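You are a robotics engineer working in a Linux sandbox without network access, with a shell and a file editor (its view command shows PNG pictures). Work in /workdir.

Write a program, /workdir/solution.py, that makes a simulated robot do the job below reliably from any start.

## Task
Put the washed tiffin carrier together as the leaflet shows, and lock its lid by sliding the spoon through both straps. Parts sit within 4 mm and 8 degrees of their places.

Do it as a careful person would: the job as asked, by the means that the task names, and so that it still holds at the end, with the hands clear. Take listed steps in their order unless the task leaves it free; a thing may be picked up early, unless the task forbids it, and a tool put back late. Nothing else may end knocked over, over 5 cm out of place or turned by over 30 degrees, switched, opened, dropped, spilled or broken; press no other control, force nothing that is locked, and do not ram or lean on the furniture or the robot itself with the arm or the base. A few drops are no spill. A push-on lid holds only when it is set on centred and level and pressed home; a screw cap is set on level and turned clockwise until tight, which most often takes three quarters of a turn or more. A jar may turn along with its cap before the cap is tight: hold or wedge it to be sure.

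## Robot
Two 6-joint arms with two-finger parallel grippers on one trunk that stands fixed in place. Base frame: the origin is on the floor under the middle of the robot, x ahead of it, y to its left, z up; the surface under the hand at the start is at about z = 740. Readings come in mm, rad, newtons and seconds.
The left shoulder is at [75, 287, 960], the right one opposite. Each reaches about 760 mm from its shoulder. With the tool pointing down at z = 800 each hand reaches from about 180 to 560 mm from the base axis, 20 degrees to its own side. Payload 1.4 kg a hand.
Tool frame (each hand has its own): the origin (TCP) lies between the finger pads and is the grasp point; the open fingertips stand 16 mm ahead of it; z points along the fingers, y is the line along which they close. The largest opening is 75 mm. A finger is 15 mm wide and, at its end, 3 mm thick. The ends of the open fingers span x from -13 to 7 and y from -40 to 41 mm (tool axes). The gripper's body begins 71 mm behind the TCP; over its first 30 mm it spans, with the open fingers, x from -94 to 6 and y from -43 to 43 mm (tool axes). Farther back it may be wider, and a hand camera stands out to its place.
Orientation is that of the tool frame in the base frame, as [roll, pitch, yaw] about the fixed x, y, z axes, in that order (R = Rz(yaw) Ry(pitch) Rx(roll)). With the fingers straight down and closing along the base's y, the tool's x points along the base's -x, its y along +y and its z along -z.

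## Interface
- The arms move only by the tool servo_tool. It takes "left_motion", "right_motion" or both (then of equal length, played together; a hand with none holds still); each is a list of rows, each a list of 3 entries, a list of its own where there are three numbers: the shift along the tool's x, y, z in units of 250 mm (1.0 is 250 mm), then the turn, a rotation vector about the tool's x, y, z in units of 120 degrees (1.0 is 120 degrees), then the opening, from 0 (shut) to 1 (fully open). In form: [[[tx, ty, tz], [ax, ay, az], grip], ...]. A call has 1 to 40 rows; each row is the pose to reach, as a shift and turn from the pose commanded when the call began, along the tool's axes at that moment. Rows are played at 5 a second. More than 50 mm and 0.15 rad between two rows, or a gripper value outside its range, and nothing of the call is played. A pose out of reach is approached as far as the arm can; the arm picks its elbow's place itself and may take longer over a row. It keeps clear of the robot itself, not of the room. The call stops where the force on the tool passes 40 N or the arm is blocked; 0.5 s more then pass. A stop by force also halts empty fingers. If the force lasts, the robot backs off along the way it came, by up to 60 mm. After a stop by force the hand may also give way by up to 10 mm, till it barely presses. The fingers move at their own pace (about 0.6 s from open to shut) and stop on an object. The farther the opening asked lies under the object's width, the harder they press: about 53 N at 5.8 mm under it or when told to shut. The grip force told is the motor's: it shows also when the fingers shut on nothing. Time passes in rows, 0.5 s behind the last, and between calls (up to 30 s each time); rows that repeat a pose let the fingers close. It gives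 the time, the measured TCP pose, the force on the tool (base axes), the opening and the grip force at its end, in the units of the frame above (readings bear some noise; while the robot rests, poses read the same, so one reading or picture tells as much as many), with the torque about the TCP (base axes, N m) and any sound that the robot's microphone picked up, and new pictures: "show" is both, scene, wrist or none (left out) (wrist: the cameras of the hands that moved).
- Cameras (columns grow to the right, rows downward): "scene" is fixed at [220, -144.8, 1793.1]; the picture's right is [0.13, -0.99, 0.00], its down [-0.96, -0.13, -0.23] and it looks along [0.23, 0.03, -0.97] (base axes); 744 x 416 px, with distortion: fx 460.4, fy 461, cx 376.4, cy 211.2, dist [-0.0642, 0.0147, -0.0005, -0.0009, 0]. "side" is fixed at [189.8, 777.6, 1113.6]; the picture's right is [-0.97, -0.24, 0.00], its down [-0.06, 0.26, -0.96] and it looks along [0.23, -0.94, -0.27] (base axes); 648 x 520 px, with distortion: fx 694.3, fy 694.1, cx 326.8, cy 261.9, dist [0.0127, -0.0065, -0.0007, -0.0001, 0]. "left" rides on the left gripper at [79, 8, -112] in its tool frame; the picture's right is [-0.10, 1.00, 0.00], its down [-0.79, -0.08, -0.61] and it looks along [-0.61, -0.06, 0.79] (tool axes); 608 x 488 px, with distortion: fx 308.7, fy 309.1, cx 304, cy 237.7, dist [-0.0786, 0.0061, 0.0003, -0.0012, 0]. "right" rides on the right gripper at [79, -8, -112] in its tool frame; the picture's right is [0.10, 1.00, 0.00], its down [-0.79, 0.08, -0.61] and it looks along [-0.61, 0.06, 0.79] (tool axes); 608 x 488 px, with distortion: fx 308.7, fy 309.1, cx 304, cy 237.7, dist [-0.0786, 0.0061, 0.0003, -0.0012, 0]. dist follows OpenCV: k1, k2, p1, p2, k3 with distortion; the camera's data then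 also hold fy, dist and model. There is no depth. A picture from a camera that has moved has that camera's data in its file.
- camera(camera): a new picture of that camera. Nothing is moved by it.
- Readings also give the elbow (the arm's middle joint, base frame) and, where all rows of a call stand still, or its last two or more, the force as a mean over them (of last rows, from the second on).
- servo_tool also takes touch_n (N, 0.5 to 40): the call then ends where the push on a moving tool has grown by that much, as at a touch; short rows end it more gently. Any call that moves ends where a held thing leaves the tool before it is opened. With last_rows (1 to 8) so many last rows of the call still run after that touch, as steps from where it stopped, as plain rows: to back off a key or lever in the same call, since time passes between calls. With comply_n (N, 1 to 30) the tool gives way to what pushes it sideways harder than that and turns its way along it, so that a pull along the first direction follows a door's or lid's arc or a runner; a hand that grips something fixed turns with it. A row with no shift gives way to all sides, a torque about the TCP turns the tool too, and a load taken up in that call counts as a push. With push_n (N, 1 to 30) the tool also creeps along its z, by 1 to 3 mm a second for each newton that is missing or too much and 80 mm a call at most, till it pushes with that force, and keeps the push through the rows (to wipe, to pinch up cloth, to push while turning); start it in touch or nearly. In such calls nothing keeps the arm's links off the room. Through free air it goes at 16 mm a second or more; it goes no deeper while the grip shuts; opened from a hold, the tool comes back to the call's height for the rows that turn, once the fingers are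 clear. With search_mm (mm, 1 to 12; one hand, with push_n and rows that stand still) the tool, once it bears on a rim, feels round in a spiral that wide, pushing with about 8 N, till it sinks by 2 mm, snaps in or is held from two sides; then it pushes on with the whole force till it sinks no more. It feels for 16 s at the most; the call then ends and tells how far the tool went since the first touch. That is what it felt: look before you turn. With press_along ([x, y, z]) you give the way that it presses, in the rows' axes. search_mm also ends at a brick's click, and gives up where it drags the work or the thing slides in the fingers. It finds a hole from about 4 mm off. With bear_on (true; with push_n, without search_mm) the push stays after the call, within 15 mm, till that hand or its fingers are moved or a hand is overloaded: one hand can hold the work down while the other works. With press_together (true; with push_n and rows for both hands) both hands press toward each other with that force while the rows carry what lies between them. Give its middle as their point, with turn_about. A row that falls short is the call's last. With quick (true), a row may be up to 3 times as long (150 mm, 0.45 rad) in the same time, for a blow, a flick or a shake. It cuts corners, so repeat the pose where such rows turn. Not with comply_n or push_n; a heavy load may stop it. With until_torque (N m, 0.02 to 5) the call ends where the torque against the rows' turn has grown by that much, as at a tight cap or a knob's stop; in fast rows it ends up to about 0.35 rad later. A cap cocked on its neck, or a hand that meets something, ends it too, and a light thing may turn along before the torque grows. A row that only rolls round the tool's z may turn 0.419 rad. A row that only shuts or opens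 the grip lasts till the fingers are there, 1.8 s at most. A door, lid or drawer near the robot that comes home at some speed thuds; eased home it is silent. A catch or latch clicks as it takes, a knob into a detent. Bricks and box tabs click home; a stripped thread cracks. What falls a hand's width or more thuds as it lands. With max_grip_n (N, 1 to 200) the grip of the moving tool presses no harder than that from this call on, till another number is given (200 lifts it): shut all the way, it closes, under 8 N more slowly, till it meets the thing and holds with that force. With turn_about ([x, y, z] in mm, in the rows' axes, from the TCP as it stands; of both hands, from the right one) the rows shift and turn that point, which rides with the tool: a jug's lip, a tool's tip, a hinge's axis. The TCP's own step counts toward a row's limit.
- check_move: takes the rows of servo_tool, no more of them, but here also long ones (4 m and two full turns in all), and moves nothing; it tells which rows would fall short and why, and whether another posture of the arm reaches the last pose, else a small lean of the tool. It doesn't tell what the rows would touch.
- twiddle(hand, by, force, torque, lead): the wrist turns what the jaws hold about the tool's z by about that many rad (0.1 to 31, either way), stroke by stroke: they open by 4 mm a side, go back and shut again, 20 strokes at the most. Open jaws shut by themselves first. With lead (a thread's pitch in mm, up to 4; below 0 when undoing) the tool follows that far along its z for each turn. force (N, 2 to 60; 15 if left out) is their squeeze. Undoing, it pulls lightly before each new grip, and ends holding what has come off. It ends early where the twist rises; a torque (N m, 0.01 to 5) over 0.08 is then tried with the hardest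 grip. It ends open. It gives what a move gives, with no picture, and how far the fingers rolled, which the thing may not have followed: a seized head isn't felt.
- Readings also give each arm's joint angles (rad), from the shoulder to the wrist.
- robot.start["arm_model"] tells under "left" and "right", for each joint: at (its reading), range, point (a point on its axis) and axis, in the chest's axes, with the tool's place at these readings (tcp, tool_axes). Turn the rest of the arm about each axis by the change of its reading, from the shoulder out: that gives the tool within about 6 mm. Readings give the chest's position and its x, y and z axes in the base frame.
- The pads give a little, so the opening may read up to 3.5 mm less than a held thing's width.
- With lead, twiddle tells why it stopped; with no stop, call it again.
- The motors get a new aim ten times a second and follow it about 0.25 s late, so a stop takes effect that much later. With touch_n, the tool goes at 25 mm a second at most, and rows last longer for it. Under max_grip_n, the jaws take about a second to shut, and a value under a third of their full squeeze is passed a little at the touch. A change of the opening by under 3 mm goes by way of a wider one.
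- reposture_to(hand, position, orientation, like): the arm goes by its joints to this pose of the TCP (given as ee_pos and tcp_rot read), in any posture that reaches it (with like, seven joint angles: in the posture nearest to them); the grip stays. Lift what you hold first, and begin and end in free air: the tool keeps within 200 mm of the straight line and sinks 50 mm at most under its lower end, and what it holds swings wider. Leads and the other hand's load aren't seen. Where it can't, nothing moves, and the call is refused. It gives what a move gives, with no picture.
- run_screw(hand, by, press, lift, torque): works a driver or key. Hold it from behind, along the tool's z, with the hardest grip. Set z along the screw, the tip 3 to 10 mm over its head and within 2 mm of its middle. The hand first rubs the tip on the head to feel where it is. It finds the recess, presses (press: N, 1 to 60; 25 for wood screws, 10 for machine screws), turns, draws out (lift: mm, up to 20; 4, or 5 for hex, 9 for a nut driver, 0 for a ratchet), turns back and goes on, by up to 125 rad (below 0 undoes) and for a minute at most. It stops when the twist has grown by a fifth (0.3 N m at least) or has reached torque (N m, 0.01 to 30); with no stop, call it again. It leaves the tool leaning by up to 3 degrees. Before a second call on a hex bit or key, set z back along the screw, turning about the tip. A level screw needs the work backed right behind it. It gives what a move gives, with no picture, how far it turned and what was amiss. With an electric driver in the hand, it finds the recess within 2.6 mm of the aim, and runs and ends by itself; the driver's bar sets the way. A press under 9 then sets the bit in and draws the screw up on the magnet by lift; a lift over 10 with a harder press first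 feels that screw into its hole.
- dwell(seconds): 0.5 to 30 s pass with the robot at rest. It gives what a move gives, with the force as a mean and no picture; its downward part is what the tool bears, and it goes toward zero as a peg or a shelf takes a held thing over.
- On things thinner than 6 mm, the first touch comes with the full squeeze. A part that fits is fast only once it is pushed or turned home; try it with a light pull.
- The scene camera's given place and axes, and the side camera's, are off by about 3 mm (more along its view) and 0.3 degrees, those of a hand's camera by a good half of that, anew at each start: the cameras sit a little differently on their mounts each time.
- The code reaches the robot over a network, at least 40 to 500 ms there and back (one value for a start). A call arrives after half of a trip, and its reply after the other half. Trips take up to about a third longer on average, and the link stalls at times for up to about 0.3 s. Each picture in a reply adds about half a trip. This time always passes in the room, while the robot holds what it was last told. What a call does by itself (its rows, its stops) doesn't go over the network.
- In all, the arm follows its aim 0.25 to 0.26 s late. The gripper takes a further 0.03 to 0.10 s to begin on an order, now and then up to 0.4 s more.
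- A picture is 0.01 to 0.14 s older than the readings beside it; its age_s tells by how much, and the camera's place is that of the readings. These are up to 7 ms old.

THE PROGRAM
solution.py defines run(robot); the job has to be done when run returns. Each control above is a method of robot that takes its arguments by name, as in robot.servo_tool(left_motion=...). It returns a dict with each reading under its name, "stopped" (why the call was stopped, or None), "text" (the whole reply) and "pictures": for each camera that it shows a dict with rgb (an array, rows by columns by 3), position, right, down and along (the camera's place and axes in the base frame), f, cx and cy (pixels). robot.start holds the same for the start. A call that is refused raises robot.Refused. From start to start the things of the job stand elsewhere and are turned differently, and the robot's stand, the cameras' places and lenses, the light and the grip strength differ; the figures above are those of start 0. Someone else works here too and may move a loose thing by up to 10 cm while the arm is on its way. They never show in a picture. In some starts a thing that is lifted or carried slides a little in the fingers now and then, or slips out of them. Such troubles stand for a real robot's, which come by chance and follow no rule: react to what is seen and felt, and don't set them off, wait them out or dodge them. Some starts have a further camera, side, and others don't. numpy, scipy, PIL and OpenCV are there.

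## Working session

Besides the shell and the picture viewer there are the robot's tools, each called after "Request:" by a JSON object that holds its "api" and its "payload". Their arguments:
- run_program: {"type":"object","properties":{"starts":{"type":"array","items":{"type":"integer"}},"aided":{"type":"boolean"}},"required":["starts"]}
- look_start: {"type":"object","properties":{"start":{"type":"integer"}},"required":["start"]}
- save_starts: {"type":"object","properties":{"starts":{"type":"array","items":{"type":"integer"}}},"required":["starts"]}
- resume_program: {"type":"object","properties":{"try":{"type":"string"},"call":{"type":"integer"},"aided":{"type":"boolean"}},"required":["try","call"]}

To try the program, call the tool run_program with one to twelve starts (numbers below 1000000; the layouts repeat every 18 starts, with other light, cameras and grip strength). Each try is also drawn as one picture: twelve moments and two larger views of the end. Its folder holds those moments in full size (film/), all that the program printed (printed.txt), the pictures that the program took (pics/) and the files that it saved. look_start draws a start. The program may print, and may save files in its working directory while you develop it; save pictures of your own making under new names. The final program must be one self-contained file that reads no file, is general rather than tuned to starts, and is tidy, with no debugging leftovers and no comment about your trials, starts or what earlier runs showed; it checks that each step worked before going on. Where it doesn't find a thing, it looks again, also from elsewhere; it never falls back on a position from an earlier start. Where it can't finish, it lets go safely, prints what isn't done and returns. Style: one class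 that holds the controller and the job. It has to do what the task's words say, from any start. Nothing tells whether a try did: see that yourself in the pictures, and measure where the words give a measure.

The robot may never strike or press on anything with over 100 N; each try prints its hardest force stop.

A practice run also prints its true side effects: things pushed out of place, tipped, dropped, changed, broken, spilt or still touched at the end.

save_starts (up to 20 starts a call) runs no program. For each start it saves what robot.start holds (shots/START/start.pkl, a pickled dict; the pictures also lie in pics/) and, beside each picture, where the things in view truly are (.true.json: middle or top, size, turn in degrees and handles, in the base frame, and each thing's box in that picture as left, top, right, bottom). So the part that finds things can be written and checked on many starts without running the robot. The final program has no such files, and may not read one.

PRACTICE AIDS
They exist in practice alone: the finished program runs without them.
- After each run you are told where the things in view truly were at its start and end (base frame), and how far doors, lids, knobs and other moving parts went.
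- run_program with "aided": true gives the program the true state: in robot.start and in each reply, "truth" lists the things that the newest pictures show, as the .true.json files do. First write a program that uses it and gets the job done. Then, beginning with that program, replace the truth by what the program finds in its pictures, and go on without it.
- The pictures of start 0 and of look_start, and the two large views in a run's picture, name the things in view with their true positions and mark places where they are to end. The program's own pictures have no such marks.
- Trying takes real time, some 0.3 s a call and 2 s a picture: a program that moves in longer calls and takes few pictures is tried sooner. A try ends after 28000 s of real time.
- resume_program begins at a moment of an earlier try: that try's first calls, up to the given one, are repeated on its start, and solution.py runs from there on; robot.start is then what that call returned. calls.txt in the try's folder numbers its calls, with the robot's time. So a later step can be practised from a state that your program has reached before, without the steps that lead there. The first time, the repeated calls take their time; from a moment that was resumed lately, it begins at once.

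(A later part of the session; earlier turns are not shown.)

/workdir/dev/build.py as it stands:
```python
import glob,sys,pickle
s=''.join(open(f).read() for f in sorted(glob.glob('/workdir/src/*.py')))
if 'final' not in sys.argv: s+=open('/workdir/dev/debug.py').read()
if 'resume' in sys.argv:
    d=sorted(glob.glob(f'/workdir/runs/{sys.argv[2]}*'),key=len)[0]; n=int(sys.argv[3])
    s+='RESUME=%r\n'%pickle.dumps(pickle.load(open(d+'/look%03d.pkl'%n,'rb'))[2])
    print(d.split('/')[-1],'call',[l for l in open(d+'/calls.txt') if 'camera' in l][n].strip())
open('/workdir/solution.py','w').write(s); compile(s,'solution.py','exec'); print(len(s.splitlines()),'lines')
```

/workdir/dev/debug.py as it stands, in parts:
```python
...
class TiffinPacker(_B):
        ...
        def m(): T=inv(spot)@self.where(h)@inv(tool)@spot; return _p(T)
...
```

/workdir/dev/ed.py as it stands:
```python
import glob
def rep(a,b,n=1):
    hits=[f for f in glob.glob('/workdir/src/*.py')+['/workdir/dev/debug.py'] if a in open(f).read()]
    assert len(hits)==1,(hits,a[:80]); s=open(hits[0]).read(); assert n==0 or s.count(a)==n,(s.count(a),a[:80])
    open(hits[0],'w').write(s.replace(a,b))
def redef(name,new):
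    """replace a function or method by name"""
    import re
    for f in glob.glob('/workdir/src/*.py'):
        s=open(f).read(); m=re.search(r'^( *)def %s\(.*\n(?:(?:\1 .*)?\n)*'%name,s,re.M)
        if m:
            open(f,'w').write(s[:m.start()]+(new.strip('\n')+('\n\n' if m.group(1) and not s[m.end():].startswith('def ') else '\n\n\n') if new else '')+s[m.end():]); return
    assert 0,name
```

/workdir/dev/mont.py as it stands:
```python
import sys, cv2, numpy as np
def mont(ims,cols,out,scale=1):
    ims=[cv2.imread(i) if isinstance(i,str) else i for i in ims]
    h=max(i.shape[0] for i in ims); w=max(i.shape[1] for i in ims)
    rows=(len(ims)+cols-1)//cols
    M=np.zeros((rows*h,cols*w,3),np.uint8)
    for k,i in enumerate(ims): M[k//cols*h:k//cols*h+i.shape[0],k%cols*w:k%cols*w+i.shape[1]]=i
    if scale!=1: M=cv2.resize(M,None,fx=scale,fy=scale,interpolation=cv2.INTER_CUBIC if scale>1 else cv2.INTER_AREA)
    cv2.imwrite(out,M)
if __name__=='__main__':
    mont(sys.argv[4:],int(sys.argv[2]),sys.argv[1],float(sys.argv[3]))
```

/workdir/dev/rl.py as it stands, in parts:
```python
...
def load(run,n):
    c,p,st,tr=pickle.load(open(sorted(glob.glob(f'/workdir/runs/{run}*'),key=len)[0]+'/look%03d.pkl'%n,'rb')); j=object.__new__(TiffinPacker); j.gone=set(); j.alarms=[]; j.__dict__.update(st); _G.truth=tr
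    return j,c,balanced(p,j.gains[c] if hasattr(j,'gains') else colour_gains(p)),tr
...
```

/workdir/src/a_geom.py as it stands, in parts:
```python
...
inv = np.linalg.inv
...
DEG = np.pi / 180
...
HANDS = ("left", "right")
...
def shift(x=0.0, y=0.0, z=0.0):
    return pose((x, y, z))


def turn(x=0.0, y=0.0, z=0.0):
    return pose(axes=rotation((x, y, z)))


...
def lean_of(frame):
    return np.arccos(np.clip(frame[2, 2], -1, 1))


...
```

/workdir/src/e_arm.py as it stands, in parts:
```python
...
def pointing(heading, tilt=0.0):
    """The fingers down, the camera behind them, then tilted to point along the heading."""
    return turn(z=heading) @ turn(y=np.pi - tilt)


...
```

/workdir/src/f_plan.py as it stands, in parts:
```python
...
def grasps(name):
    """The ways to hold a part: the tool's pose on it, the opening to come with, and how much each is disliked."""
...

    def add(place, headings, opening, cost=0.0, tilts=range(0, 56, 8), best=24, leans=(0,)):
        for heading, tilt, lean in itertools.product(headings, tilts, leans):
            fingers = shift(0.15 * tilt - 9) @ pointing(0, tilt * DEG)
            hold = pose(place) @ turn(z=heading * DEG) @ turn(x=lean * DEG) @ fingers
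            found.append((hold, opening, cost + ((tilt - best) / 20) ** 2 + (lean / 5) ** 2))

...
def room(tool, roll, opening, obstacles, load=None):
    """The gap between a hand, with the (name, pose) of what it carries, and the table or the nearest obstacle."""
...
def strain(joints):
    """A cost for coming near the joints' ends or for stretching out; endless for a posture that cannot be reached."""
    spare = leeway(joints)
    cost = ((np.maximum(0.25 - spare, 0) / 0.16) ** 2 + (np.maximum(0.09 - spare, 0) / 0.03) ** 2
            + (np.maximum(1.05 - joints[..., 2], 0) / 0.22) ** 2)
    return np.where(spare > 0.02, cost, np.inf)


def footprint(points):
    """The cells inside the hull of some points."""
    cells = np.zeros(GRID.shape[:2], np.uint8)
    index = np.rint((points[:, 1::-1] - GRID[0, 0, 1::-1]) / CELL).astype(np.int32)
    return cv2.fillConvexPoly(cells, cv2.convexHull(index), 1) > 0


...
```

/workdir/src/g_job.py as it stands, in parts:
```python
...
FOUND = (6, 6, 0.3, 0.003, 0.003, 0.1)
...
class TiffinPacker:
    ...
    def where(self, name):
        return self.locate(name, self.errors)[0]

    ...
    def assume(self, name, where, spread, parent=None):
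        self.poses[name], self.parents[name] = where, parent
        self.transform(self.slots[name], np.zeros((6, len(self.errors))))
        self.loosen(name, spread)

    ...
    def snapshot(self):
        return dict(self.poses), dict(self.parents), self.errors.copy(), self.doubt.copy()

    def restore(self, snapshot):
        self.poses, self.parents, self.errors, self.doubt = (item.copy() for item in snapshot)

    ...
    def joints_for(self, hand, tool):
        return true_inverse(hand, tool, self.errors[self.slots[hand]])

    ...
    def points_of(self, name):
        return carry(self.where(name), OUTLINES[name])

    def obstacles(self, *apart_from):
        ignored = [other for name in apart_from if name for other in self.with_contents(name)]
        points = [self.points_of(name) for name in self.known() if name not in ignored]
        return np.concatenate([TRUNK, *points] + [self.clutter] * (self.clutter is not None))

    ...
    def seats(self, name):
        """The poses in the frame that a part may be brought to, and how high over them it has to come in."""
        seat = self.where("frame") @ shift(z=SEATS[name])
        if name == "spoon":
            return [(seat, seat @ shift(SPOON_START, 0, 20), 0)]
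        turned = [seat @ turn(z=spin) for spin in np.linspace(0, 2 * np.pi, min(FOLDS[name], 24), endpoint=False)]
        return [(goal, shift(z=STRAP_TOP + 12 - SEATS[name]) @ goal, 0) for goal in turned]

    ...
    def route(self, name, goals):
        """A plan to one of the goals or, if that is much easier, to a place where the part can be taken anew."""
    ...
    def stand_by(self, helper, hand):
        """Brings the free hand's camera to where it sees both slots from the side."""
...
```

View /workdir/runs/034_start44/film.png

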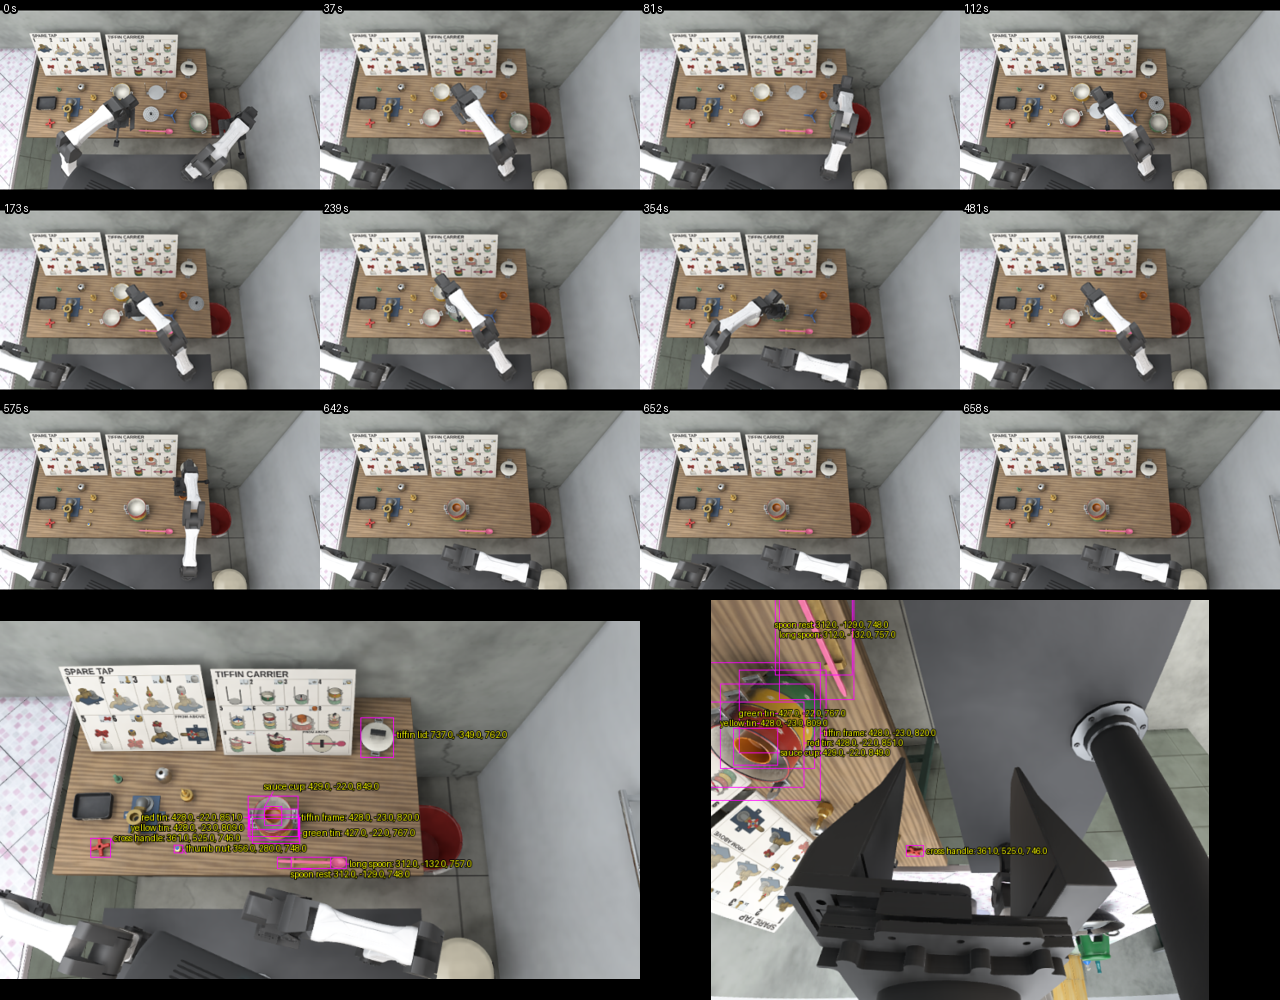

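```bash
cd /workdir && grep -A14 "pick lid" runs/032_start26/log.txt | cut -c1-150; sed -n '/^def beyond/,$p' src/f_plan.py; sed -n '/^def strain/,/^def [a-z_]*(.*):$/p;/^def leeway/,/^def [a-z_]*(.*):$/p' src/e_*.py; sed -n '/^def table_cells/,/^def spot/p;/^def clutter/,/^def /p' src/d2_finder.py | head -70; cat > /tmp/a.py <<'E'
import sys,time; sys.argv=['x']
exec(open('/workdir/dev/rl.py').read())
ims=[]
for r,n in (('034_start44',75),('032_start26',70)):
    j,c,p,tr=load(r,n)
    print(j.where('lid')[:3,3],j.parents['lid'])
    im=np.dstack([j.table*100,j.bare*200,footprint(j.clutter)*255]).astype(np.uint8)
    im[footprint(j.points_of('lid'))]|=np.uint8([255,0,0])
    ims.append(cv2.resize(im[::-1,::-1],None,fx=2,fy=2,interpolation=0))
    o=grasps('lid'); s=j.where('lid'); ob=j.obstacles('lid')
    for k,h in enumerate(o.holds):
        st=[strain(j.joints_for('right',shift(z=z)@s@h)) for z in (0,35)]
        if np.isfinite(st).all():
            q=j.joints_for('right',s@h); print(k,round(180-lean_of(h)/DEG),o.openings[k],np.array(st),room(s@h,q[5],o.openings[k],ob),room(shift(z=35)@s@h,q[5],o.openings[k],ob))
mont(ims,1,'/workdir/v/a.png')
E
python3 /tmp/a.py
```

```text
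 > pick lid  c288 t559
  plan lid 7.4 right [2 -0 39] tilt 48 [423 -19 869] 0.0s
  plan lid 7.4 right [2 -0 39] tilt 48 [423 -19 869] 0.0s
  fit#70 right OK lid:41/88/0
  fit#71 scene OK fra:127/72/80 lid:13/88/88 spo:55/88/88
  fit#72 right OK lid:62/86/89
  settle [2.7 0.1 1.3][-0.2 0.3 -0.0]
  settle [-4.3 0.9 -3.6][-0.1 -0.0 -0.1] x1 [-1.2 1.0 -1.1][0.2 -0.2 -0.0]
  grip right 0 -> 49.2 54.5
  fit#73 right OK lid:75/82/80
     lid hold [2.0 1.4 41.6] lean 0.3 tilt 0
 plan lid 0.0 right [2 1 42] tilt 49 [424 -19 869] 0.0s
 > lower right lid c302 t583
  fit#74 right OK fra:13/84/0 lid:75/82/86
     lid hold [1.7 1.5 41.3] lean 0.4 rel [0.3 0.3 49.7][0.1 -0.4 -0.1] frame [423.6 -19.1 739.9] TRUE [1.0 1.0 50.2] yaw 0 tilt 0
def beyond(values, low, high):
    return np.maximum(low - values, values - high)


def hand_gap(points, opening, roll):
    """How far points in the tool's axes are from the fingers, the body, the wrist and the camera."""
    x, y, z = points.T
    side = abs(y) - opening / 2
    out, across = np.sin(roll) * y - np.cos(roll) * (x + 44), np.cos(roll) * y + np.sin(roll) * (x + 44)
    solids = [(beyond(side, 0, np.interp(-z, (-16, 10, 40, 60), (3, 7, 19, 25))), beyond(z, -60, 16),
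               np.maximum(beyond(x, -95, 6), 0.67 * (1.1 * z - 25 - x))),
              (beyond(x, -95, 7), abs(y) - max(43, opening / 2 + 26), beyond(z, -90, -53)),
              (np.hypot(x + 44, y) - 33, beyond(z, -260, -85)),
              (beyond(out, 0, 85), abs(across) - 31, beyond(z, -195, -95)),
              (beyond(x, -15, 86), abs(y) - 12, beyond(z, -129, -112)),
              (np.hypot(x - 86, z + 122) - 17, abs(y) - 22)]
    return np.sqrt(np.min([sum(np.maximum(d, 0) ** 2 for d in solid) for solid in solids], 0))


def part_gap(points, name):
    """How far points in a part's axes are from the drum or box that it fits in."""
    size = SIZES[name]
    x, y, z = beyond(points, size.low, size.high).T
    flat = np.maximum.reduce([x, y, norm(points[:, :2], axis=1) - size.radius, 0 * x])
    return np.hypot(flat, np.maximum(z, 0))


def room(tool, roll, opening, obstacles, load=None):
    """The gap between a hand, with the (name, pose) of what it carries, and the table or the nearest obstacle."""
    near = carry(inv(tool), obstacles[(abs(obstacles - carry(tool, (0, 0, -60))) < (230, 230, 260)).all(1)])
    gap = min(hand_gap(near, opening, roll).min(initial=99), carry(tool, (86, 0, -122))[2] - 20 - TABLE)
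    if load:
        gap = part_gap(carry(inv(load[1]), near), load[0]).min(initial=gap)
    return gap


def trunk_slack(hand, joints, opening):
    """By how much the robot, which spares its own trunk, would let a hand come nearer to it."""
    return hand_gap(carry(inv(forward(hand, joints)), TRUNK), opening, joints[5]).min() - 11


def strain(joints):
    """A cost for coming near the joints' ends or for stretching out; endless for a posture that cannot be reached."""
    spare = leeway(joints)
    cost = ((np.maximum(0.25 - spare, 0) / 0.16) ** 2 + (np.maximum(0.09 - spare, 0) / 0.03) ** 2
            + (np.maximum(1.05 - joints[..., 2], 0) / 0.22) ** 2)
    return np.where(spare > 0.02, cost, np.inf)


def footprint(points):
    """The cells inside the hull of some points."""
    cells = np.zeros(GRID.shape[:2], np.uint8)
    index = np.rint((points[:, 1::-1] - GRID[0, 0, 1::-1]) / CELL).astype(np.int32)
    return cv2.fillConvexPoly(cells, cv2.convexHull(index), 1) > 0


def clutter(bare):
    """Points on whatever else stands on or behind the table, taken to be the taller the wider it is."""
    behind_front_edge = np.cumsum(bare, 0) > 5
    depth = ndimage.distance_transform_edt(ndimage.binary_opening(behind_front_edge & ~bare), CELL)
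    tops = GRID + np.multiply.outer(np.minimum(15 + 3.5 * depth, 70 + 1.7 * depth), (0, 0, 1))
    return tops[::3, ::3][((depth > 0) & (depth < 125))[::3, ::3]]


def leeway(joints):
    """How far the nearest joint is from its end; below zero the posture cannot be reached."""
    return np.minimum(joints - JOINT_LOW, JOINT_HIGH - joints).min(-1)


def pointing(heading, tilt=0.0):
def table_cells(picture, camera, maps):
    """The cells that show bare wood, and those that belong to the table at all."""
    wood = ndimage.binary_opening(ndimage.uniform_filter(glimpse(picture, camera, maps[WOOD], GRID), 3) > 0.5)
    labels, _ = ndimage.label(ndimage.binary_dilation(wood, iterations=4))
    wood &= labels == np.bincount(labels[wood], minlength=1).argmax()
    near = ndimage.distance_transform_edt(~wood, CELL) < 130
    return wood, ndimage.distance_transform_edt(near, CELL) > 115


[ 735.27 -342.9   739.93] None
[ 738.92 -347.28  740.01] None
27 48 68 [4.01 5.26] 36.31068369403397 42.45614322978106
```

View /workdir/v/a.png

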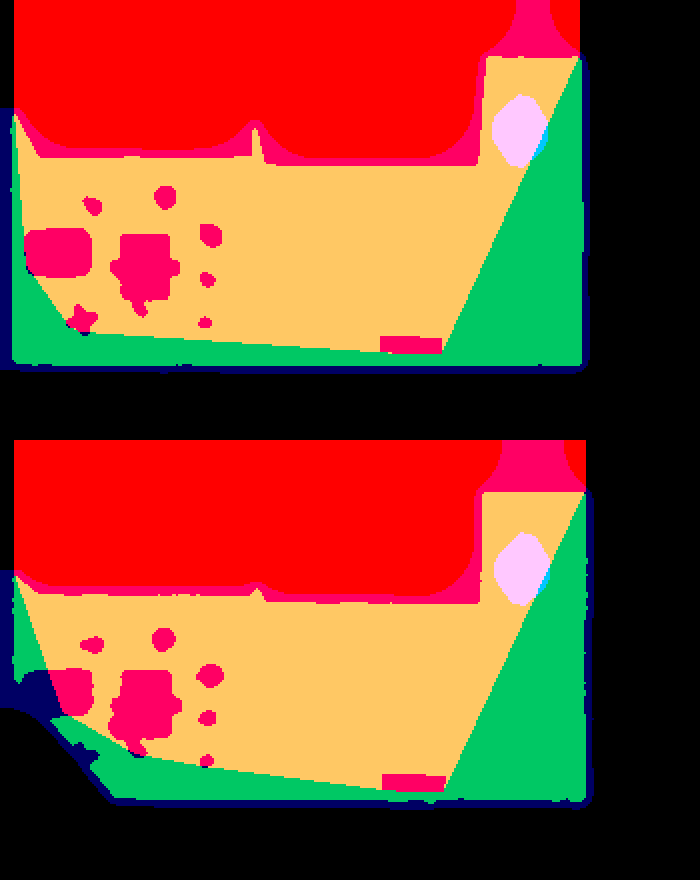

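```bash
cd /workdir && sed -n 1,200p src/e_arm.py; cat > /tmp/a.py <<'E'
import sys,time; sys.argv=['x']
exec(open('/workdir/dev/rl.py').read())
for r,n in (('034_start44',75),('032_start26',70)):
    j,c,p,tr=load(r,n)
    for tilt in (32,40,48,52,56,60,64):
        o=[]
        for z in (0,35):
            xs=np.arange(500,850,2.)
            T=np.array([shift(x,-340,779+z)@turn(z=-8*DEG)@shift(0.15*tilt-9)@pointing(0,tilt*DEG) for x in xs])
            q=j.joints_for('right',T); ok=np.isfinite(strain(q)); k=np.flatnonzero(ok)[-1]
            o.append((xs[k],q[k],strain(q[118]).round(1)))
        print(tilt,*o)
E
python3 /tmp/a.py
```

```text
# ---------------------------------------------------------------- the arms

# Joints of either arm: heading, shoulder, elbow, wrist pitch, wrist swing, roll.
ROOT = {"left": np.array([60.0, 300.0, 960.0]), "right": np.array([60.0, -300.0, 960.0])}
SHOULDER, UPPER_ARM, FOREARM, ELBOW_BEND, WRIST = 20.0, 264.0, 252.2, 0.2402, 74.0
WRIST_TO_TCP = np.array([44.0, 0.0, 166.3])
JOINT_LOW = np.array([-2.5, -1.53, ELBOW_BEND + 0.25, -1.535, -1.535, -2.06])
JOINT_HIGH = np.array([2.5, 2.05, 2.9, 1.535, 1.535, 2.06])
DEAD_BAND = np.array([0.010, 0.022, 0.018, 0.016, 0.015, 0.015])  # by this a moving joint trails its command


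def about(axis, angles):
    """Rotation matrices about one axis, for an array of angles."""
    out = np.zeros(np.shape(angles) + (3, 3))
    i, j = (axis + 1) % 3, (axis + 2) % 3
    out[..., axis, axis] = 1
    out[..., i, i] = out[..., j, j] = np.cos(angles)
    out[..., j, i], out[..., i, j] = np.sin(angles), -np.sin(angles)
    return out


def linkage(hand, joints):
    """The tool's pose, and a point and the axis of each joint, for one posture or an array of them."""
    q = np.moveaxis(np.asarray(joints, float), -1, 0)
    heading = about(2, q[0])
    upper, fore, wrist = (heading @ about(1, a) for a in (q[1], q[1] + q[2] - ELBOW_BEND, q[1] + q[2] + q[3]))
    shoulder = ROOT[hand] + SHOULDER * heading[..., 0]
    elbow = shoulder + UPPER_ARM * upper[..., 2]
    cuff = elbow + FOREARM * fore[..., 2]
    middle = cuff + WRIST * wrist[..., 2]
    tool = np.tile(np.eye(4), q[0].shape + (1, 1))
    tool[..., :3, :3] = wrist @ about(0, q[4]) @ about(2, q[5])
    tool[..., :3, 3] = middle + tool[..., :3, :3] @ WRIST_TO_TCP
    points = np.stack([ROOT[hand] + 0 * middle, shoulder, elbow, cuff, middle, middle], -2)
    axes = np.stack([heading[..., 2], *[heading[..., 1]] * 3, wrist[..., 0], tool[..., :3, 2]], -2)
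    return tool, points, axes


def forward(hand, joints):
    return linkage(hand, joints)[0]


def inverse(hand, tool):
    """The joints for one pose of the tool or an array of them; beyond reach the elbow comes out straight."""
    axes = tool[..., :3, :3]
    middle = tool[..., :3, 3] - axes @ WRIST_TO_TCP - ROOT[hand]
    heading = np.arctan2(middle[..., 1], middle[..., 0])
    local = about(2, -heading) @ axes
    pitch = np.arctan2(local[..., 0, 2], local[..., 2, 2]) % (2 * np.pi)
    swing, roll = -np.arcsin(np.clip(local[..., 1, 2], -1, 1)), np.arctan2(local[..., 1, 0], local[..., 1, 1])
    out = norm(middle[..., :2], axis=-1) - SHOULDER - WRIST * np.sin(pitch)
    up = middle[..., 2] - WRIST * np.cos(pitch)
    bend = np.arccos(np.clip((out ** 2 + up ** 2 - UPPER_ARM ** 2 - FOREARM ** 2) / (2 * UPPER_ARM * FOREARM), -1, 1))
    shoulder = np.arctan2(out, up) - np.arctan2(FOREARM * np.sin(bend), UPPER_ARM + FOREARM * np.cos(bend))
    elbow = bend + ELBOW_BEND
    return np.stack([heading, shoulder, elbow, pitch - shoulder - elbow, swing, roll], -1)


def arm_screens(hand, joints):
    """Boxes round the upper arm, the forearm and the wrist, and their poses."""
    tool, points, axes = linkage(hand, joints)
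    alongs = unit(np.diff(points[1:4], axis=0))
    return [(CUFF, tool), *((LIMB, pose(point, np.c_[np.cross(axes[1], along), axes[1], along]))
                            for point, along in zip(points[1:], alongs))]


def leeway(joints):
    """How far the nearest joint is from its end; below zero the posture cannot be reached."""
    return np.minimum(joints - JOINT_LOW, JOINT_HIGH - joints).min(-1)


def pointing(heading, tilt=0.0):
    """The fingers down, the camera behind them, then tilted to point along the heading."""
    return turn(z=heading) @ turn(y=np.pi - tilt)


def looking_down(hand, heading, reach, level):
    """The posture with the fingers nearly upright, at some reach and level from the arm's root."""
    return inverse(hand, pose(ROOT[hand]) @ turn(z=heading) @ shift(reach, 0, level) @ pointing(0, 0.14))


32 (np.float64(676.0), array([-0.06,  1.32,  0.55,  0.71,  0.05,  0.11]), np.float64(inf)) (np.float64(672.0), array([-0.06,  1.26,  0.53,  0.79,  0.05,  0.11]), np.float64(inf))
40 (np.float64(708.0), array([-0.06,  1.37,  0.51,  0.56,  0.07,  0.11]), np.float64(inf)) (np.float64(704.0), array([-0.06,  1.29,  0.53,  0.62,  0.07,  0.11]), np.float64(inf))
48 (np.float64(736.0), array([-0.05,  1.4 ,  0.52,  0.38,  0.08,  0.11]), np.float64(12.2)) (np.float64(734.0), array([-0.05,  1.34,  0.51,  0.45,  0.08,  0.11]), np.float64(inf))
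52 (np.float64(748.0), array([-0.05,  1.41,  0.54,  0.28,  0.08,  0.11]), np.float64(1.7)) (np.float64(746.0), array([-0.05,  1.34,  0.55,  0.34,  0.08,  0.11]), np.float64(2.0))
56 (np.float64(760.0), array([-0.05,  1.44,  0.53,  0.19,  0.09,  0.1 ]), np.float64(0.4)) (np.float64(760.0), array([-0.05,  1.38,  0.51,  0.27,  0.09,  0.1 ]), np.float64(0.4))
60 (np.float64(770.0), array([-0.05,  1.46,  0.55,  0.09,  0.09,  0.1 ]), np.float64(0.0)) (np.float64(770.0), array([-0.05,  1.38,  0.55,  0.15,  0.09,  0.1 ]), np.float64(0.0))
64 (np.float64(780.0), array([-0.04,  1.49,  0.53,  0.  ,  0.1 ,  0.09]), np.float64(0.0)) (np.float64(780.0), array([-0.04,  1.41,  0.56,  0.06,  0.1 ,  0.09]), np.float64(0.0))
32 (np.float64(684.0), array([-0.05,  1.33,  0.54,  0.72,  0.05,  0.12]), np.float64(inf)) (np.float64(680.0), array([-0.05,  1.26,  0.53,  0.79,  0.05,  0.12]), np.float64(inf))
40 (np.float64(716.0), array([-0.05,  1.37,  0.52,  0.56,  0.07,  0.12]), np.float64(inf)) (np.float64(712.0), array([-0.05,  1.29,  0.53,  0.62,  0.07,  0.12]), np.float64(inf))
48 (np.float64(744.0), array([-0.04,  1.4 ,  0.52,  0.38,  0.08,  0.11]), np.float64(2.8)) (np.float64(742.0), array([-0.04,  1.33,  0.52,  0.45,  0.08,  0.11]), np.float64(3.6))
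52 (np.float64(756.0), array([-0.04,  1.41,  0.55,  0.27,  0.09,  0.11]), np.float64(0.6)) (np.float64(754.0), array([-0.04,  1.34,  0.56,  0.34,  0.09,  0.11]), np.float64(0.8))
56 (np.float64(768.0), array([-0.04,  1.44,  0.54,  0.18,  0.09,  0.11]), np.float64(0.0)) (np.float64(768.0), array([-0.04,  1.38,  0.52,  0.26,  0.09,  0.11]), np.float64(0.1))
60 (np.float64(778.0), array([-0.04,  1.46,  0.55,  0.08,  0.1 ,  0.1 ]), np.float64(0.0)) (np.float64(778.0), array([-0.04,  1.38,  0.56,  0.15,  0.1 ,  0.1 ]), np.float64(0.0))
64 (np.float64(788.0), array([-0.03,  1.49,  0.54, -0.01,  0.1 ,  0.1 ]), np.float64(0.0)) (np.float64(790.0), array([-0.03,  1.43,  0.52,  0.07,  0.1 ,  0.1 ]), np.float64(0.0))
```

```bash
cd /workdir && nproc && cat > /tmp/e.py <<'E'
exec(open('/workdir/dev/ed.py').read())
rep('tilts=range(0, 56, 8), best=24','tilts=(*range(0, 49, 8), 52, 56, 60), best=24')
E
python3 /tmp/e.py; cat > dev/sweep.py <<'E'
# planner robustness: every pick of a run per layout, with the arm errors of other runs
import sys,re; A=sys.argv; sys.argv=['x']
exec(open('/workdir/dev/rl.py').read())
_say=lambda *a:0
from multiprocessing import Pool
runs=[d.split('/')[-1] for d in sorted(glob.glob('/workdir/runs/0*')) if int(d.split('/')[-1][:3])>=27 and os.path.exists(d+'/look040.pkl')]
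errs=[]
for r in runs:
    j=load(r,40)[0]; errs.append({h:j.errors[j.slots[h]] for h in HANDS})
size=len(errs[-1]['left']); errs=[e for e in errs if len(e['left'])==size]
by={}
for r in runs:
    if "'spoon']" in open(f'/workdir/runs/{r}/log.txt').read()[-200:]: by[int(r.split('start')[1])%18]=r
def work(k):
    r=by[k]; L=open(f'/workdir/runs/{r}/log.txt').read(); out=[]
    picks={m[1]:int(m[2]) for m in re.finditer(r'> pick (\w+).*?fit#(\d+)',L,re.S)}
    for name,n in picks.items():
        if name=='frame': continue
        j=load(r,n)[0]; cs=[]; sb=0
        if len(j.errors[j.slots['left']])!=size: return k,r,'old'
        for e in errs[::2]:
            for h in HANDS: j.errors[j.slots[h]]=e[h]
            j.tried=[]
            try: p=j.route(name,j.seats(name)); cs.append(p.cost)
            except RuntimeError: cs.append(99); continue
            if name=='spoon' and p.direct:
                s=j.snapshot(); j.assume('spoon',inv(p.hold),FOUND,p.hand); j.travel=lambda *a,**k:0
                try: j.stand_by(HANDS[p.hand=='left'],p.hand)
                except RuntimeError: sb+=1
                j.restore(s)
        if max(cs)>5 or sb: out.append('%s %.0f/%.0f/%.0f%s'%(name,min(cs),np.median(cs),max(cs),' nostandby %d'%sb if sb else ''))
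    return k,r,out
with Pool() as P:
    for o in P.imap(work,sorted(by)): print(*o,flush=True)
E
timeout 570 python3 dev/sweep.py
```

```text
2
0 032_start18 []
1 034_start55 []
2 033_start38 ['divider 7/9/13']
3 034_start39 []
4 034_start40 []
5 034_start23 ['spoon 2/4/9']
6 034_start42 []
7 034_start43 []
8 032_start26 ['lid 3/3/6']
9 032_start27 ['divider 5/5/7']
10 033_start28 []
11 032_start29 []
12 032_start30 []
13 033_start31 []
14 033_start32 ['cup 4/5/6']
15 033_start33 []
16 033_start34 []
17 033_start35 []
```

```bash
cd /workdir && python3 dev/build.py final && awk 'length>120' solution.py | head; python3 -m pyflakes solution.py 2>/dev/null; grep -n "truth\|open(\|pickle" solution.py; cp solution.py dev/final_v1.py
```

```text
1701 lines
```

Request:
{"api": "run_program", "payload": {"starts": [116,101,102,103,104,105,106,107,108,109]}}

```text
start 116: the program ran to its end; ended at 815 s after 404 calls; force stops 0; side effects: none; picture: runs/035_start116/film.png
truly, at the start (base frame, mm): tiffin frame middle [567.0, -133.0, 820.0], turned -84.0 degrees; green tin middle [359.0, -391.0, 763.0], turned -154.0 degrees; yellow tin middle [559.0, 84.0, 763.0], turned 76.0 degrees; red tin middle [391.0, 138.0, 763.0], turned 113.0 degrees; rice rack middle [421.0, -101.0, 755.0], turned -91.0 degrees; divider middle [417.0, -238.0, 755.0], turned -36.0 degrees; sauce cup middle [539.0, -304.0, 754.0], turned 130.0 degrees; tiffin lid middle [737.0, -349.0, 762.0], turned -8.0 degrees; long spoon middle [312.0, -132.0, 757.0], turned -92.0 degrees; spoon rest middle [312.0, -129.0, 748.0], turned -92.0 degrees; thumb nut middle [356.0, 280.0, 748.0], turned -90.0 degrees; new washer middle [441.0, 275.0, 759.0], turned -90.0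 degrees; knurled headgear middle [526.0, 265.0, 778.0], turned -90.0 degrees
truly, at the end (base frame, mm): tiffin frame middle [417.0, -19.0, 820.0], turned -90.0 degrees; green tin middle [418.0, -19.0, 767.0], turned -90.0 degrees; yellow tin middle [418.0, -19.0, 809.0], turned 90.0 degrees; red tin middle [417.0, -19.0, 851.0], turned 90.0 degrees; rice rack middle [418.0, -20.0, 766.0], turned -180.0 degrees; divider middle [419.0, -30.0, 808.0], turned -89.0 degrees; sauce cup middle [417.0, -18.0, 849.0], turned 62.0 degrees; tiffin lid middle [418.0, -18.0, 890.0], turned 90.0 degrees; long spoon middle [417.0, -40.0, 881.0], turned -90.0 degrees; spoon rest middle [312.0, -129.0, 748.0], turned -92.0 degrees; cross handle middle [361.0, 525.0, 746.0], turned -75.0 degrees; thumb nut middle [356.0, 280.0, 748.0], turned -90.0 degrees
Trying again: the cup has gone.

start 101: the program ran to its end; ended at 757 s after 387 calls; force stops 0; side effects: none; picture: runs/035_start101/film.png
truly, at the start (base frame, mm): tiffin frame middle [533.0, 20.0, 820.0], turned 153.0 degrees; green tin middle [335.0, -244.0, 763.0], turned -3.0 degrees; yellow tin middle [519.0, 207.0, 763.0], turned -6.0 degrees; red tin middle [321.0, 196.0, 763.0], turned -65.0 degrees; rice rack middle [369.0, 28.0, 755.0], turned -89.0 degrees; divider middle [379.0, -92.0, 755.0], turned 171.0 degrees; sauce cup middle [576.0, -173.0, 754.0], turned 62.0 degrees; tiffin lid middle [536.0, -300.0, 762.0], turned 1.0 degrees; long spoon middle [269.0, -46.0, 757.0], turned -90.0 degrees; spoon rest middle [269.0, -43.0, 748.0], turned -90.0 degrees; thumb nut middle [306.0, 380.0, 748.0], turned -90.0 degrees; new washer middle [391.0, 375.0, 759.0], turned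 -90.0 degrees; knurled headgear middle [476.0, 365.0, 778.0], turned -90.0 degrees; bell cover middle [546.0, 450.0, 760.0], turned -90.0 degrees
truly, at the end (base frame, mm): tiffin frame middle [427.0, 28.0, 820.0], turned 90.0 degrees; green tin middle [427.0, 27.0, 767.0], turned 90.0 degrees; yellow tin middle [427.0, 29.0, 809.0], turned -90.0 degrees; red tin middle [427.0, 27.0, 851.0], turned -90.0 degrees; rice rack middle [426.0, 27.0, 766.0], turned -172.0 degrees; divider middle [418.0, 35.0, 808.0], turned 150.0 degrees; sauce cup middle [427.0, 26.0, 849.0], turned 94.0 degrees; tiffin lid middle [428.0, 28.0, 890.0], turned -90.0 degrees; long spoon middle [428.0, 6.0, 881.0], turned -90.0 degrees; spoon rest middle [269.0, -43.0, 748.0], turned -90.0 degrees; thumb nut middle [306.0, 380.0, 748.0], turned -90.0 degrees; cross handle middle [311.0, 625.0, 746.0], turned -75.0 degrees; new washer middle [391.0, 375.0, 759.0], turned -90.0 degrees

start 102: the program ran to its end; ended at 830 s after 374 calls; force stops 0; side effects: none; picture: runs/035_start102/film.png
truly, at the start (base frame, mm): tiffin frame middle [521.0, -59.0, 820.0], turned -106.0 degrees; green tin middle [330.0, -340.0, 763.0], turned -33.0 degrees; yellow tin middle [503.0, 173.0, 763.0], turned 90.0 degrees; red tin middle [331.0, 177.0, 763.0], turned -72.0 degrees; rice rack middle [384.0, 7.0, 755.0], turned -89.0 degrees; divider middle [378.0, -165.0, 755.0], turned 80.0 degrees; sauce cup middle [527.0, -182.0, 754.0], turned 157.0 degrees; tiffin lid middle [531.0, -305.0, 762.0], turned -8.0 degrees; long spoon middle [288.0, -37.0, 757.0], turned -88.0 degrees; spoon rest middle [288.0, -34.0, 748.0], turned -88.0 degrees; thumb nut middle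 [306.0, 330.0, 748.0], turned -90.0 degrees; new washer middle [391.0, 325.0, 759.0], turned -90.0 degrees; knurled headgear middle [476.0, 315.0, 778.0], turned -90.0 degrees
truly, at the end (base frame, mm): tiffin frame middle [423.0, -20.0, 820.0], turned -90.0 degrees; green tin middle [422.0, -20.0, 767.0], turned 90.0 degrees; yellow tin middle [423.0, -20.0, 809.0], turned 90.0 degrees; red tin middle [422.0, -20.0, 851.0], turned -90.0 degrees; rice rack middle [423.0, -20.0, 766.0], turned 174.0 degrees; divider middle [433.0, -13.0, 808.0], turned 30.0 degrees; sauce cup middle [424.0, -21.0, 849.0], turned 63.0 degrees; tiffin lid middle [423.0, -19.0, 890.0], turned -90.0 degrees; long spoon middle [422.0, -41.0, 881.0], turned -90.0 degrees; spoon rest middle [288.0, -34.0, 748.0], turned -88.0 degrees; cross handle middle [311.0, 575.0, 746.0], turned -75.0 degrees; thumb nut middle [306.0, 330.0, 748.0], turned -90.0 degrees; new washer middle [391.0, 325.0, 759.0], turned -90.0 degrees; scrap tray middle [441.0, 615.0, 753.0], turned -88.0 degrees

start 103: the program ran to its end; ended at 834 s after 426 calls; force stops 0; side effects: none; picture: runs/035_start103/film.png
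truly, at the start (base frame, mm): tiffin frame middle [596.0, 137.0, 820.0], turned 165.0 degrees; green tin middle [395.0, -188.0, 763.0], turned -11.0 degrees; yellow tin middle [570.0, 301.0, 763.0], turned 175.0 degrees; red tin middle [406.0, 343.0, 763.0], turned -97.0 degrees; rice rack middle [447.0, 91.0, 755.0], turned -81.0 degrees; divider middle [439.0, -47.0, 755.0], turned -24.0 degrees; sauce cup middle [545.0, -23.0, 754.0], turned 100.0 degrees; tiffin lid middle [593.0, -193.0, 762.0], turned 9.0 degrees; long spoon middle [314.0, 72.0, 757.0], turned -88.0 degrees; thumb nut middle [356.0, 480.0, 748.0], turned -90.0 degrees; new washer middle [441.0, 475.0, 759.0], turned -90.0 degrees; spoon rest middle [314.0, 75.0, 748.0], turned -88.0 degrees; knurled headgear middle [526.0, 465.0, 778.0], turned -90.0 degrees; bell cover middle [596.0, 550.0, 760.0], turned -90.0 degrees
truly, at the end (base frame, mm): tiffin frame middle [452.0, -41.0, 820.0], turned 90.0 degrees; green tin middle [452.0, -42.0, 767.0], turned 90.0 degrees; yellow tin middle [453.0, -42.0, 809.0], turned 90.0 degrees; red tin middle [453.0, -40.0, 851.0], turned 91.0 degrees; rice rack middle [452.0, -41.0, 766.0], turned -94.0 degrees; divider middle [453.0, -53.0, 808.0], turned -90.0 degrees; sauce cup middle [453.0, -39.0, 849.0], turned 28.0 degrees; tiffin lid middle [451.0, -41.0, 890.0], turned 90.0 degrees; long spoon middle [453.0, -62.0, 881.0], turned -90.0 degrees; thumb nut middle [356.0, 480.0, 748.0], turned -90.0 degrees; spoon rest middle [314.0, 75.0, 748.0], turned -88.0 degrees; new washer middle [441.0, 475.0, 759.0], turned -90.0 degrees; cross handle middle [361.0, 725.0, 746.0], turned -75.0 degrees

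start 104: the program ran to its end; ended at 731 s after 368 calls; force stops 0; side effects: none; picture: runs/035_start104/film.png
truly, at the start (base frame, mm): tiffin frame middle [593.0, -138.0, 820.0], turned 73.0 degrees; green tin middle [373.0, -311.0, 763.0], turned 9.0 degrees; yellow tin middle [572.0, 172.0, 763.0], turned -24.0 degrees; red tin middle [382.0, 185.0, 763.0], turned -113.0 degrees; rice rack middle [426.0, 0.0, 755.0], turned -104.0 degrees; divider middle [444.0, -148.0, 755.0], turned 179.0 degrees; sauce cup middle [620.0, 25.0, 754.0], turned -23.0 degrees; tiffin lid middle [564.0, -324.0, 762.0], turned 22.0 degrees; long spoon middle [316.0, -120.0, 757.0], turned -92.0 degrees; spoon rest middle [317.0, -117.0, 748.0], turned -92.0 degrees; thumb nut middle [356.0, 330.0, 748.0], turned -90.0 degrees; new washer middle [441.0, 325.0, 759.0], turned -90.0 degrees; knurled headgear middle [526.0, 315.0, 778.0], turned -90.0 degrees
truly, at the end (base frame, mm): tiffin frame middle [424.0, -21.0, 820.0], turned 90.0 degrees; green tin middle [425.0, -21.0, 767.0], turned 90.0 degrees; yellow tin middle [424.0, -20.0, 809.0], turned -90.0 degrees; red tin middle [424.0, -20.0, 851.0], turned -90.0 degrees; rice rack middle [425.0, -21.0, 766.0], turned -48.0 degrees; divider middle [414.0, -14.0, 808.0], turned 150.0 degrees; sauce cup middle [427.0, -22.0, 849.0], turned -11.0 degrees; tiffin lid middle [425.0, -20.0, 890.0], turned 90.0 degrees; long spoon middle [424.0, -42.0, 881.0], turned -90.0 degrees; spoon rest middle [317.0, -117.0, 748.0], turned -92.0 degrees; cross handle middle [361.0, 575.0, 746.0], turned -75.0 degrees; thumb nut middle [356.0, 330.0, 748.0], turned -90.0 degrees

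start 105: the program ran to its end; ended at 827 s after 395 calls; force stops 0; side effects: none; picture: runs/035_start105/film.png
truly, at the start (base frame, mm): tiffin frame middle [538.0, -106.0, 820.0], turned -97.0 degrees; green tin middle [340.0, -338.0, 763.0], turned -7.0 degrees; yellow tin middle [520.0, 81.0, 763.0], turned 2.0 degrees; red tin middle [342.0, 183.0, 763.0], turned -58.0 degrees; rice rack middle [368.0, -57.0, 755.0], turned -90.0 degrees; divider middle [413.0, -190.0, 755.0], turned -21.0 degrees; sauce cup middle [520.0, -223.0, 754.0], turned -96.0 degrees; tiffin lid middle [514.0, -326.0, 762.0], turned 2.0 degrees; long spoon middle [284.0, -101.0, 757.0], turned -90.0 degrees; spoon rest middle [284.0, -98.0, 748.0], turned -90.0 degrees; thumb nut middle [306.0, 330.0, 748.0], turned -90.0 degrees; new washer middle [391.0, 325.0, 759.0], turned -90.0 degrees; knurled headgear middle [476.0, 315.0, 778.0], turned -90.0 degrees
truly, at the end (base frame, mm): tiffin frame middle [426.0, -22.0, 820.0], turned -90.0 degrees; green tin middle [425.0, -23.0, 767.0], turned 90.0 degrees; yellow tin middle [427.0, -22.0, 809.0], turned -90.0 degrees; red tin middle [426.0, -23.0, 851.0], turned -90.0 degrees; rice rack middle [426.0, -22.0, 766.0], turned 179.0 degrees; divider middle [437.0, -16.0, 808.0], turned 30.0 degrees; sauce cup middle [427.0, -23.0, 849.0], turned 164.0 degrees; tiffin lid middle [426.0, -21.0, 890.0], turned -89.0 degrees; long spoon middle [427.0, -42.0, 881.0], turned -90.0 degrees; spoon rest middle [284.0, -98.0, 748.0], turned -90.0 degrees; cross handle middle [311.0, 575.0, 746.0], turned -75.0 degrees; thumb nut middle [306.0, 330.0, 748.0], turned -90.0 degrees; new washer middle [391.0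, 325.0, 759.0], turned -90.0 degrees; scrap tray middle [441.0, 615.0, 753.0], turned -88.0 degrees

start 106: the program ran to its end; ended at 892 s after 428 calls; force stops 0; side effects: none; picture: runs/035_start106/film.png
truly, at the start (base frame, mm): tiffin frame middle [539.0, -25.0, 820.0], turned -155.0 degrees; green tin middle [315.0, -289.0, 763.0], turned 2.0 degrees; yellow tin middle [516.0, 203.0, 763.0], turned 171.0 degrees; red tin middle [324.0, 177.0, 763.0], turned 29.0 degrees; rice rack middle [378.0, 17.0, 755.0], turned -81.0 degrees; divider middle [362.0, -152.0, 755.0], turned 171.0 degrees; sauce cup middle [468.0, -169.0, 754.0], turned -104.0 degrees; tiffin lid middle [524.0, -286.0, 762.0], turned 7.0 degrees; long spoon middle [275.0, -47.0, 757.0], turned -88.0 degrees; spoon rest middle [275.0, -44.0, 748.0], turned -88.0 degrees; thumb nut middle [306.0, 380.0, 748.0], turned -90.0 degrees; new washer middle [391.0, 375.0, 759.0], turned -90.0 degrees; knurled headgear middle [476.0, 365.0, 778.0], turned -90.0 degrees
truly, at the end (base frame, mm): tiffin frame middle [425.0, -16.0, 820.0], turned -91.0 degrees; green tin middle [426.0, -16.0, 767.0], turned 89.0 degrees; yellow tin middle [425.0, -17.0, 809.0], turned 89.0 degrees; red tin middle [425.0, -17.0, 851.0], turned -91.0 degrees; rice rack middle [425.0, -16.0, 766.0], turned -174.0 degrees; divider middle [425.0, -28.0, 808.0], turned -90.0 degrees; sauce cup middle [426.0, -16.0, 849.0], turned -152.0 degrees; tiffin lid middle [425.0, -17.0, 890.0], turned -91.0 degrees; long spoon middle [424.0, -37.0, 881.0], turned -91.0 degrees; spoon rest middle [275.0, -44.0, 748.0], turned -88.0 degrees; thumb nut middle [306.0, 380.0, 748.0], turned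 -90.0 degrees; cross handle middle [311.0, 625.0, 746.0], turned -75.0 degrees; new washer middle [391.0, 375.0, 759.0], turned -90.0 degrees
Trying again: the green has gone.

start 107: the program ran to its end; ended at 772 s after 403 calls; force stops 0; side effects: none; picture: runs/035_start107/film.png
truly, at the start (base frame, mm): tiffin frame middle [536.0, -49.0, 820.0], turned -3.0 degrees; green tin middle [321.0, -362.0, 763.0], turned -43.0 degrees; yellow tin middle [541.0, 125.0, 763.0], turned 82.0 degrees; red tin middle [346.0, 188.0, 763.0], turned 131.0 degrees; rice rack middle [396.0, -4.0, 755.0], turned -89.0 degrees; divider middle [376.0, -181.0, 755.0], turned 82.0 degrees; sauce cup middle [532.0, -145.0, 754.0], turned -92.0 degrees; tiffin lid middle [523.0, -327.0, 762.0], turned 1.0 degrees; long spoon middle [273.0, -34.0, 757.0], turned -89.0 degrees; spoon rest middle [273.0, -30.0, 748.0], turned -89.0 degrees; thumb nut middle [306.0, 330.0, 748.0], turned -90.0 degrees; new washer middle [391.0, 325.0, 759.0], turned -90.0 degrees; knurled headgear middle [476.0, 315.0, 778.0], turned -90.0 degrees; tiffin leaflet middle [735.0, -100.0, 873.0], turned -90.0 degrees
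truly, at the end (base frame, mm): tiffin frame middle [427.0, -23.0, 820.0], turned -89.0 degrees; green tin middle [426.0, -22.0, 767.0], turned 91.0 degrees; yellow tin middle [427.0, -22.0, 809.0], turned 91.0 degrees; red tin middle [428.0, -22.0, 851.0], turned 91.0 degrees; rice rack middle [426.0, -22.0, 766.0], turned 173.0 degrees; divider middle [438.0, -15.0, 808.0], turned 31.0 degrees; sauce cup middle [428.0, -23.0, 849.0], turned -96.0 degrees; tiffin lid middle [428.0, -23.0, 890.0], turned -89.0 degrees; long spoon middle [428.0, -44.0, 881.0], turned -89.0 degrees; spoon rest middle [273.0, -30.0, 748.0], turned -89.0 degrees; cross handle middle [311.0, 575.0, 746.0], turned -75.0 degrees; thumb nut middle [306.0, 330.0, 748.0], turned -90.0 degrees; new washer middle [391.0, 325.0, 759.0], turned -90.0 degrees; scrap tray middle [441.0, 615.0, 753.0], turned -88.0 degrees
Trying again: the rack has gone.

start 108: the program ran to its end; ended at 832 s after 415 calls; force stops 0; side effects: none; picture: runs/035_start108/film.png
truly, at the start (base frame, mm): tiffin frame middle [544.0, -24.0, 820.0], turned 166.0 degrees; green tin middle [330.0, -329.0, 763.0], turned -8.0 degrees; yellow tin middle [508.0, 186.0, 763.0], turned 142.0 degrees; red tin middle [327.0, 101.0, 763.0], turned 86.0 degrees; rice rack middle [385.0, -51.0, 755.0], turned -166.0 degrees; divider middle [371.0, -184.0, 755.0], turned -19.0 degrees; sauce cup middle [512.0, -215.0, 754.0], turned 177.0 degrees; tiffin lid middle [532.0, -333.0, 762.0], turned 4.0 degrees; long spoon middle [277.0, -135.0, 757.0], turned -87.0 degrees; spoon rest middle [277.0, -132.0, 748.0], turned -87.0 degrees; thumb nut middle [306.0, 330.0, 748.0], turned -90.0 degrees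; new washer middle [391.0, 325.0, 759.0], turned -90.0 degrees; knurled headgear middle [476.0, 315.0, 778.0], turned -90.0 degrees; bell cover middle [546.0, 400.0, 760.0], turned -90.0 degrees; tiffin leaflet middle [735.0, -100.0, 873.0], turned -90.0 degrees
truly, at the end (base frame, mm): tiffin frame middle [421.0, -13.0, 820.0], turned 91.0 degrees; green tin middle [422.0, -12.0, 767.0], turned 91.0 degrees; yellow tin middle [422.0, -13.0, 809.0], turned 91.0 degrees; red tin middle [421.0, -12.0, 851.0], turned 91.0 degrees; rice rack middle [421.0, -13.0, 766.0], turned 101.0 degrees; divider middle [422.0, -23.0, 808.0], turned -89.0 degrees; sauce cup middle [421.0, -13.0, 849.0], turned 175.0 degrees; tiffin lid middle [421.0, -12.0, 890.0], turned 91.0 degrees; long spoon middle [422.0, -33.0, 881.0], turned -89.0 degrees; spoon rest middle [277.0, -132.0, 748.0], turned -87.0 degrees; cross handle middle [311.0, 575.0, 746.0], turned -75.0 degrees; thumb nut middle [306.0, 330.0, 748.0], turned -90.0 degrees; new washer middle [391.0, 325.0, 759.0], turned -90.0 degrees
Trying again: the left hand did not get there: stopped in row 9 (left hand): the held thing left the tool; the commanded pose is now the measured one.

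start 109: the program ran to its end; ended at 791 s after 397 calls; force stops 0; side effects: none; picture: runs/035_start109/film.png
truly, at the start (base frame, mm): tiffin frame middle [596.0, 61.0, 820.0], turned -161.0 degrees; green tin middle [393.0, -206.0, 763.0], turned -178.0 degrees; yellow tin middle [587.0, 261.0, 763.0], turned -19.0 degrees; red tin middle [398.0, 324.0, 763.0], turned -161.0 degrees; rice rack middle [432.0, 152.0, 755.0], turned -96.0 degrees; divider middle [437.0, 1.0, 755.0], turned 151.0 degrees; sauce cup middle [536.0, -61.0, 754.0], turned -100.0 degrees; tiffin lid middle [554.0, -198.0, 762.0], turned -1.0 degrees; long spoon middle [326.0, 32.0, 757.0], turned -93.0 degrees; thumb nut middle [356.0, 480.0, 748.0], turned -90.0 degrees; new washer middle [441.0, 475.0, 759.0], turned -90.0 degrees; cross handle middle [361.0, 725.0, 746.0], turned -75.0 degrees; knurled headgear middle [526.0, 465.0, 778.0], turned -90.0 degrees; bell cover middle [596.0, 550.0, 760.0], turned -90.0 degrees; scrap tray middle [491.0, 765.0, 753.0], turned -88.0 degrees
truly, at the end (base frame, mm): tiffin frame middle [447.0, 4.0, 820.0], turned -90.0 degrees; green tin middle [447.0, 3.0, 767.0], turned -90.0 degrees; yellow tin middle [447.0, 4.0, 809.0], turned -90.0 degrees; red tin middle [447.0, 5.0, 851.0], turned 90.0 degrees; rice rack middle [446.0, 2.0, 766.0], turned 174.0 degrees; divider middle [437.0, 11.0, 808.0], turned 149.0 degrees; sauce cup middle [447.0, 4.0, 849.0], turned -159.0 degrees; tiffin lid middle [448.0, 6.0, 890.0], turned -90.0 degrees; long spoon middle [447.0, -17.0, 881.0], turned -90.0 degrees; thumb nut middle [356.0, 480.0, 748.0], turned -90.0 degrees; spoon rest middle [326.0, 35.0, 748.0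], turned -93.0 degrees; new washer middle [441.0, 475.0, 759.0], turned -90.0 degrees; cross handle middle [361.0, 725.0, 746.0], turned -75.0 degrees
```

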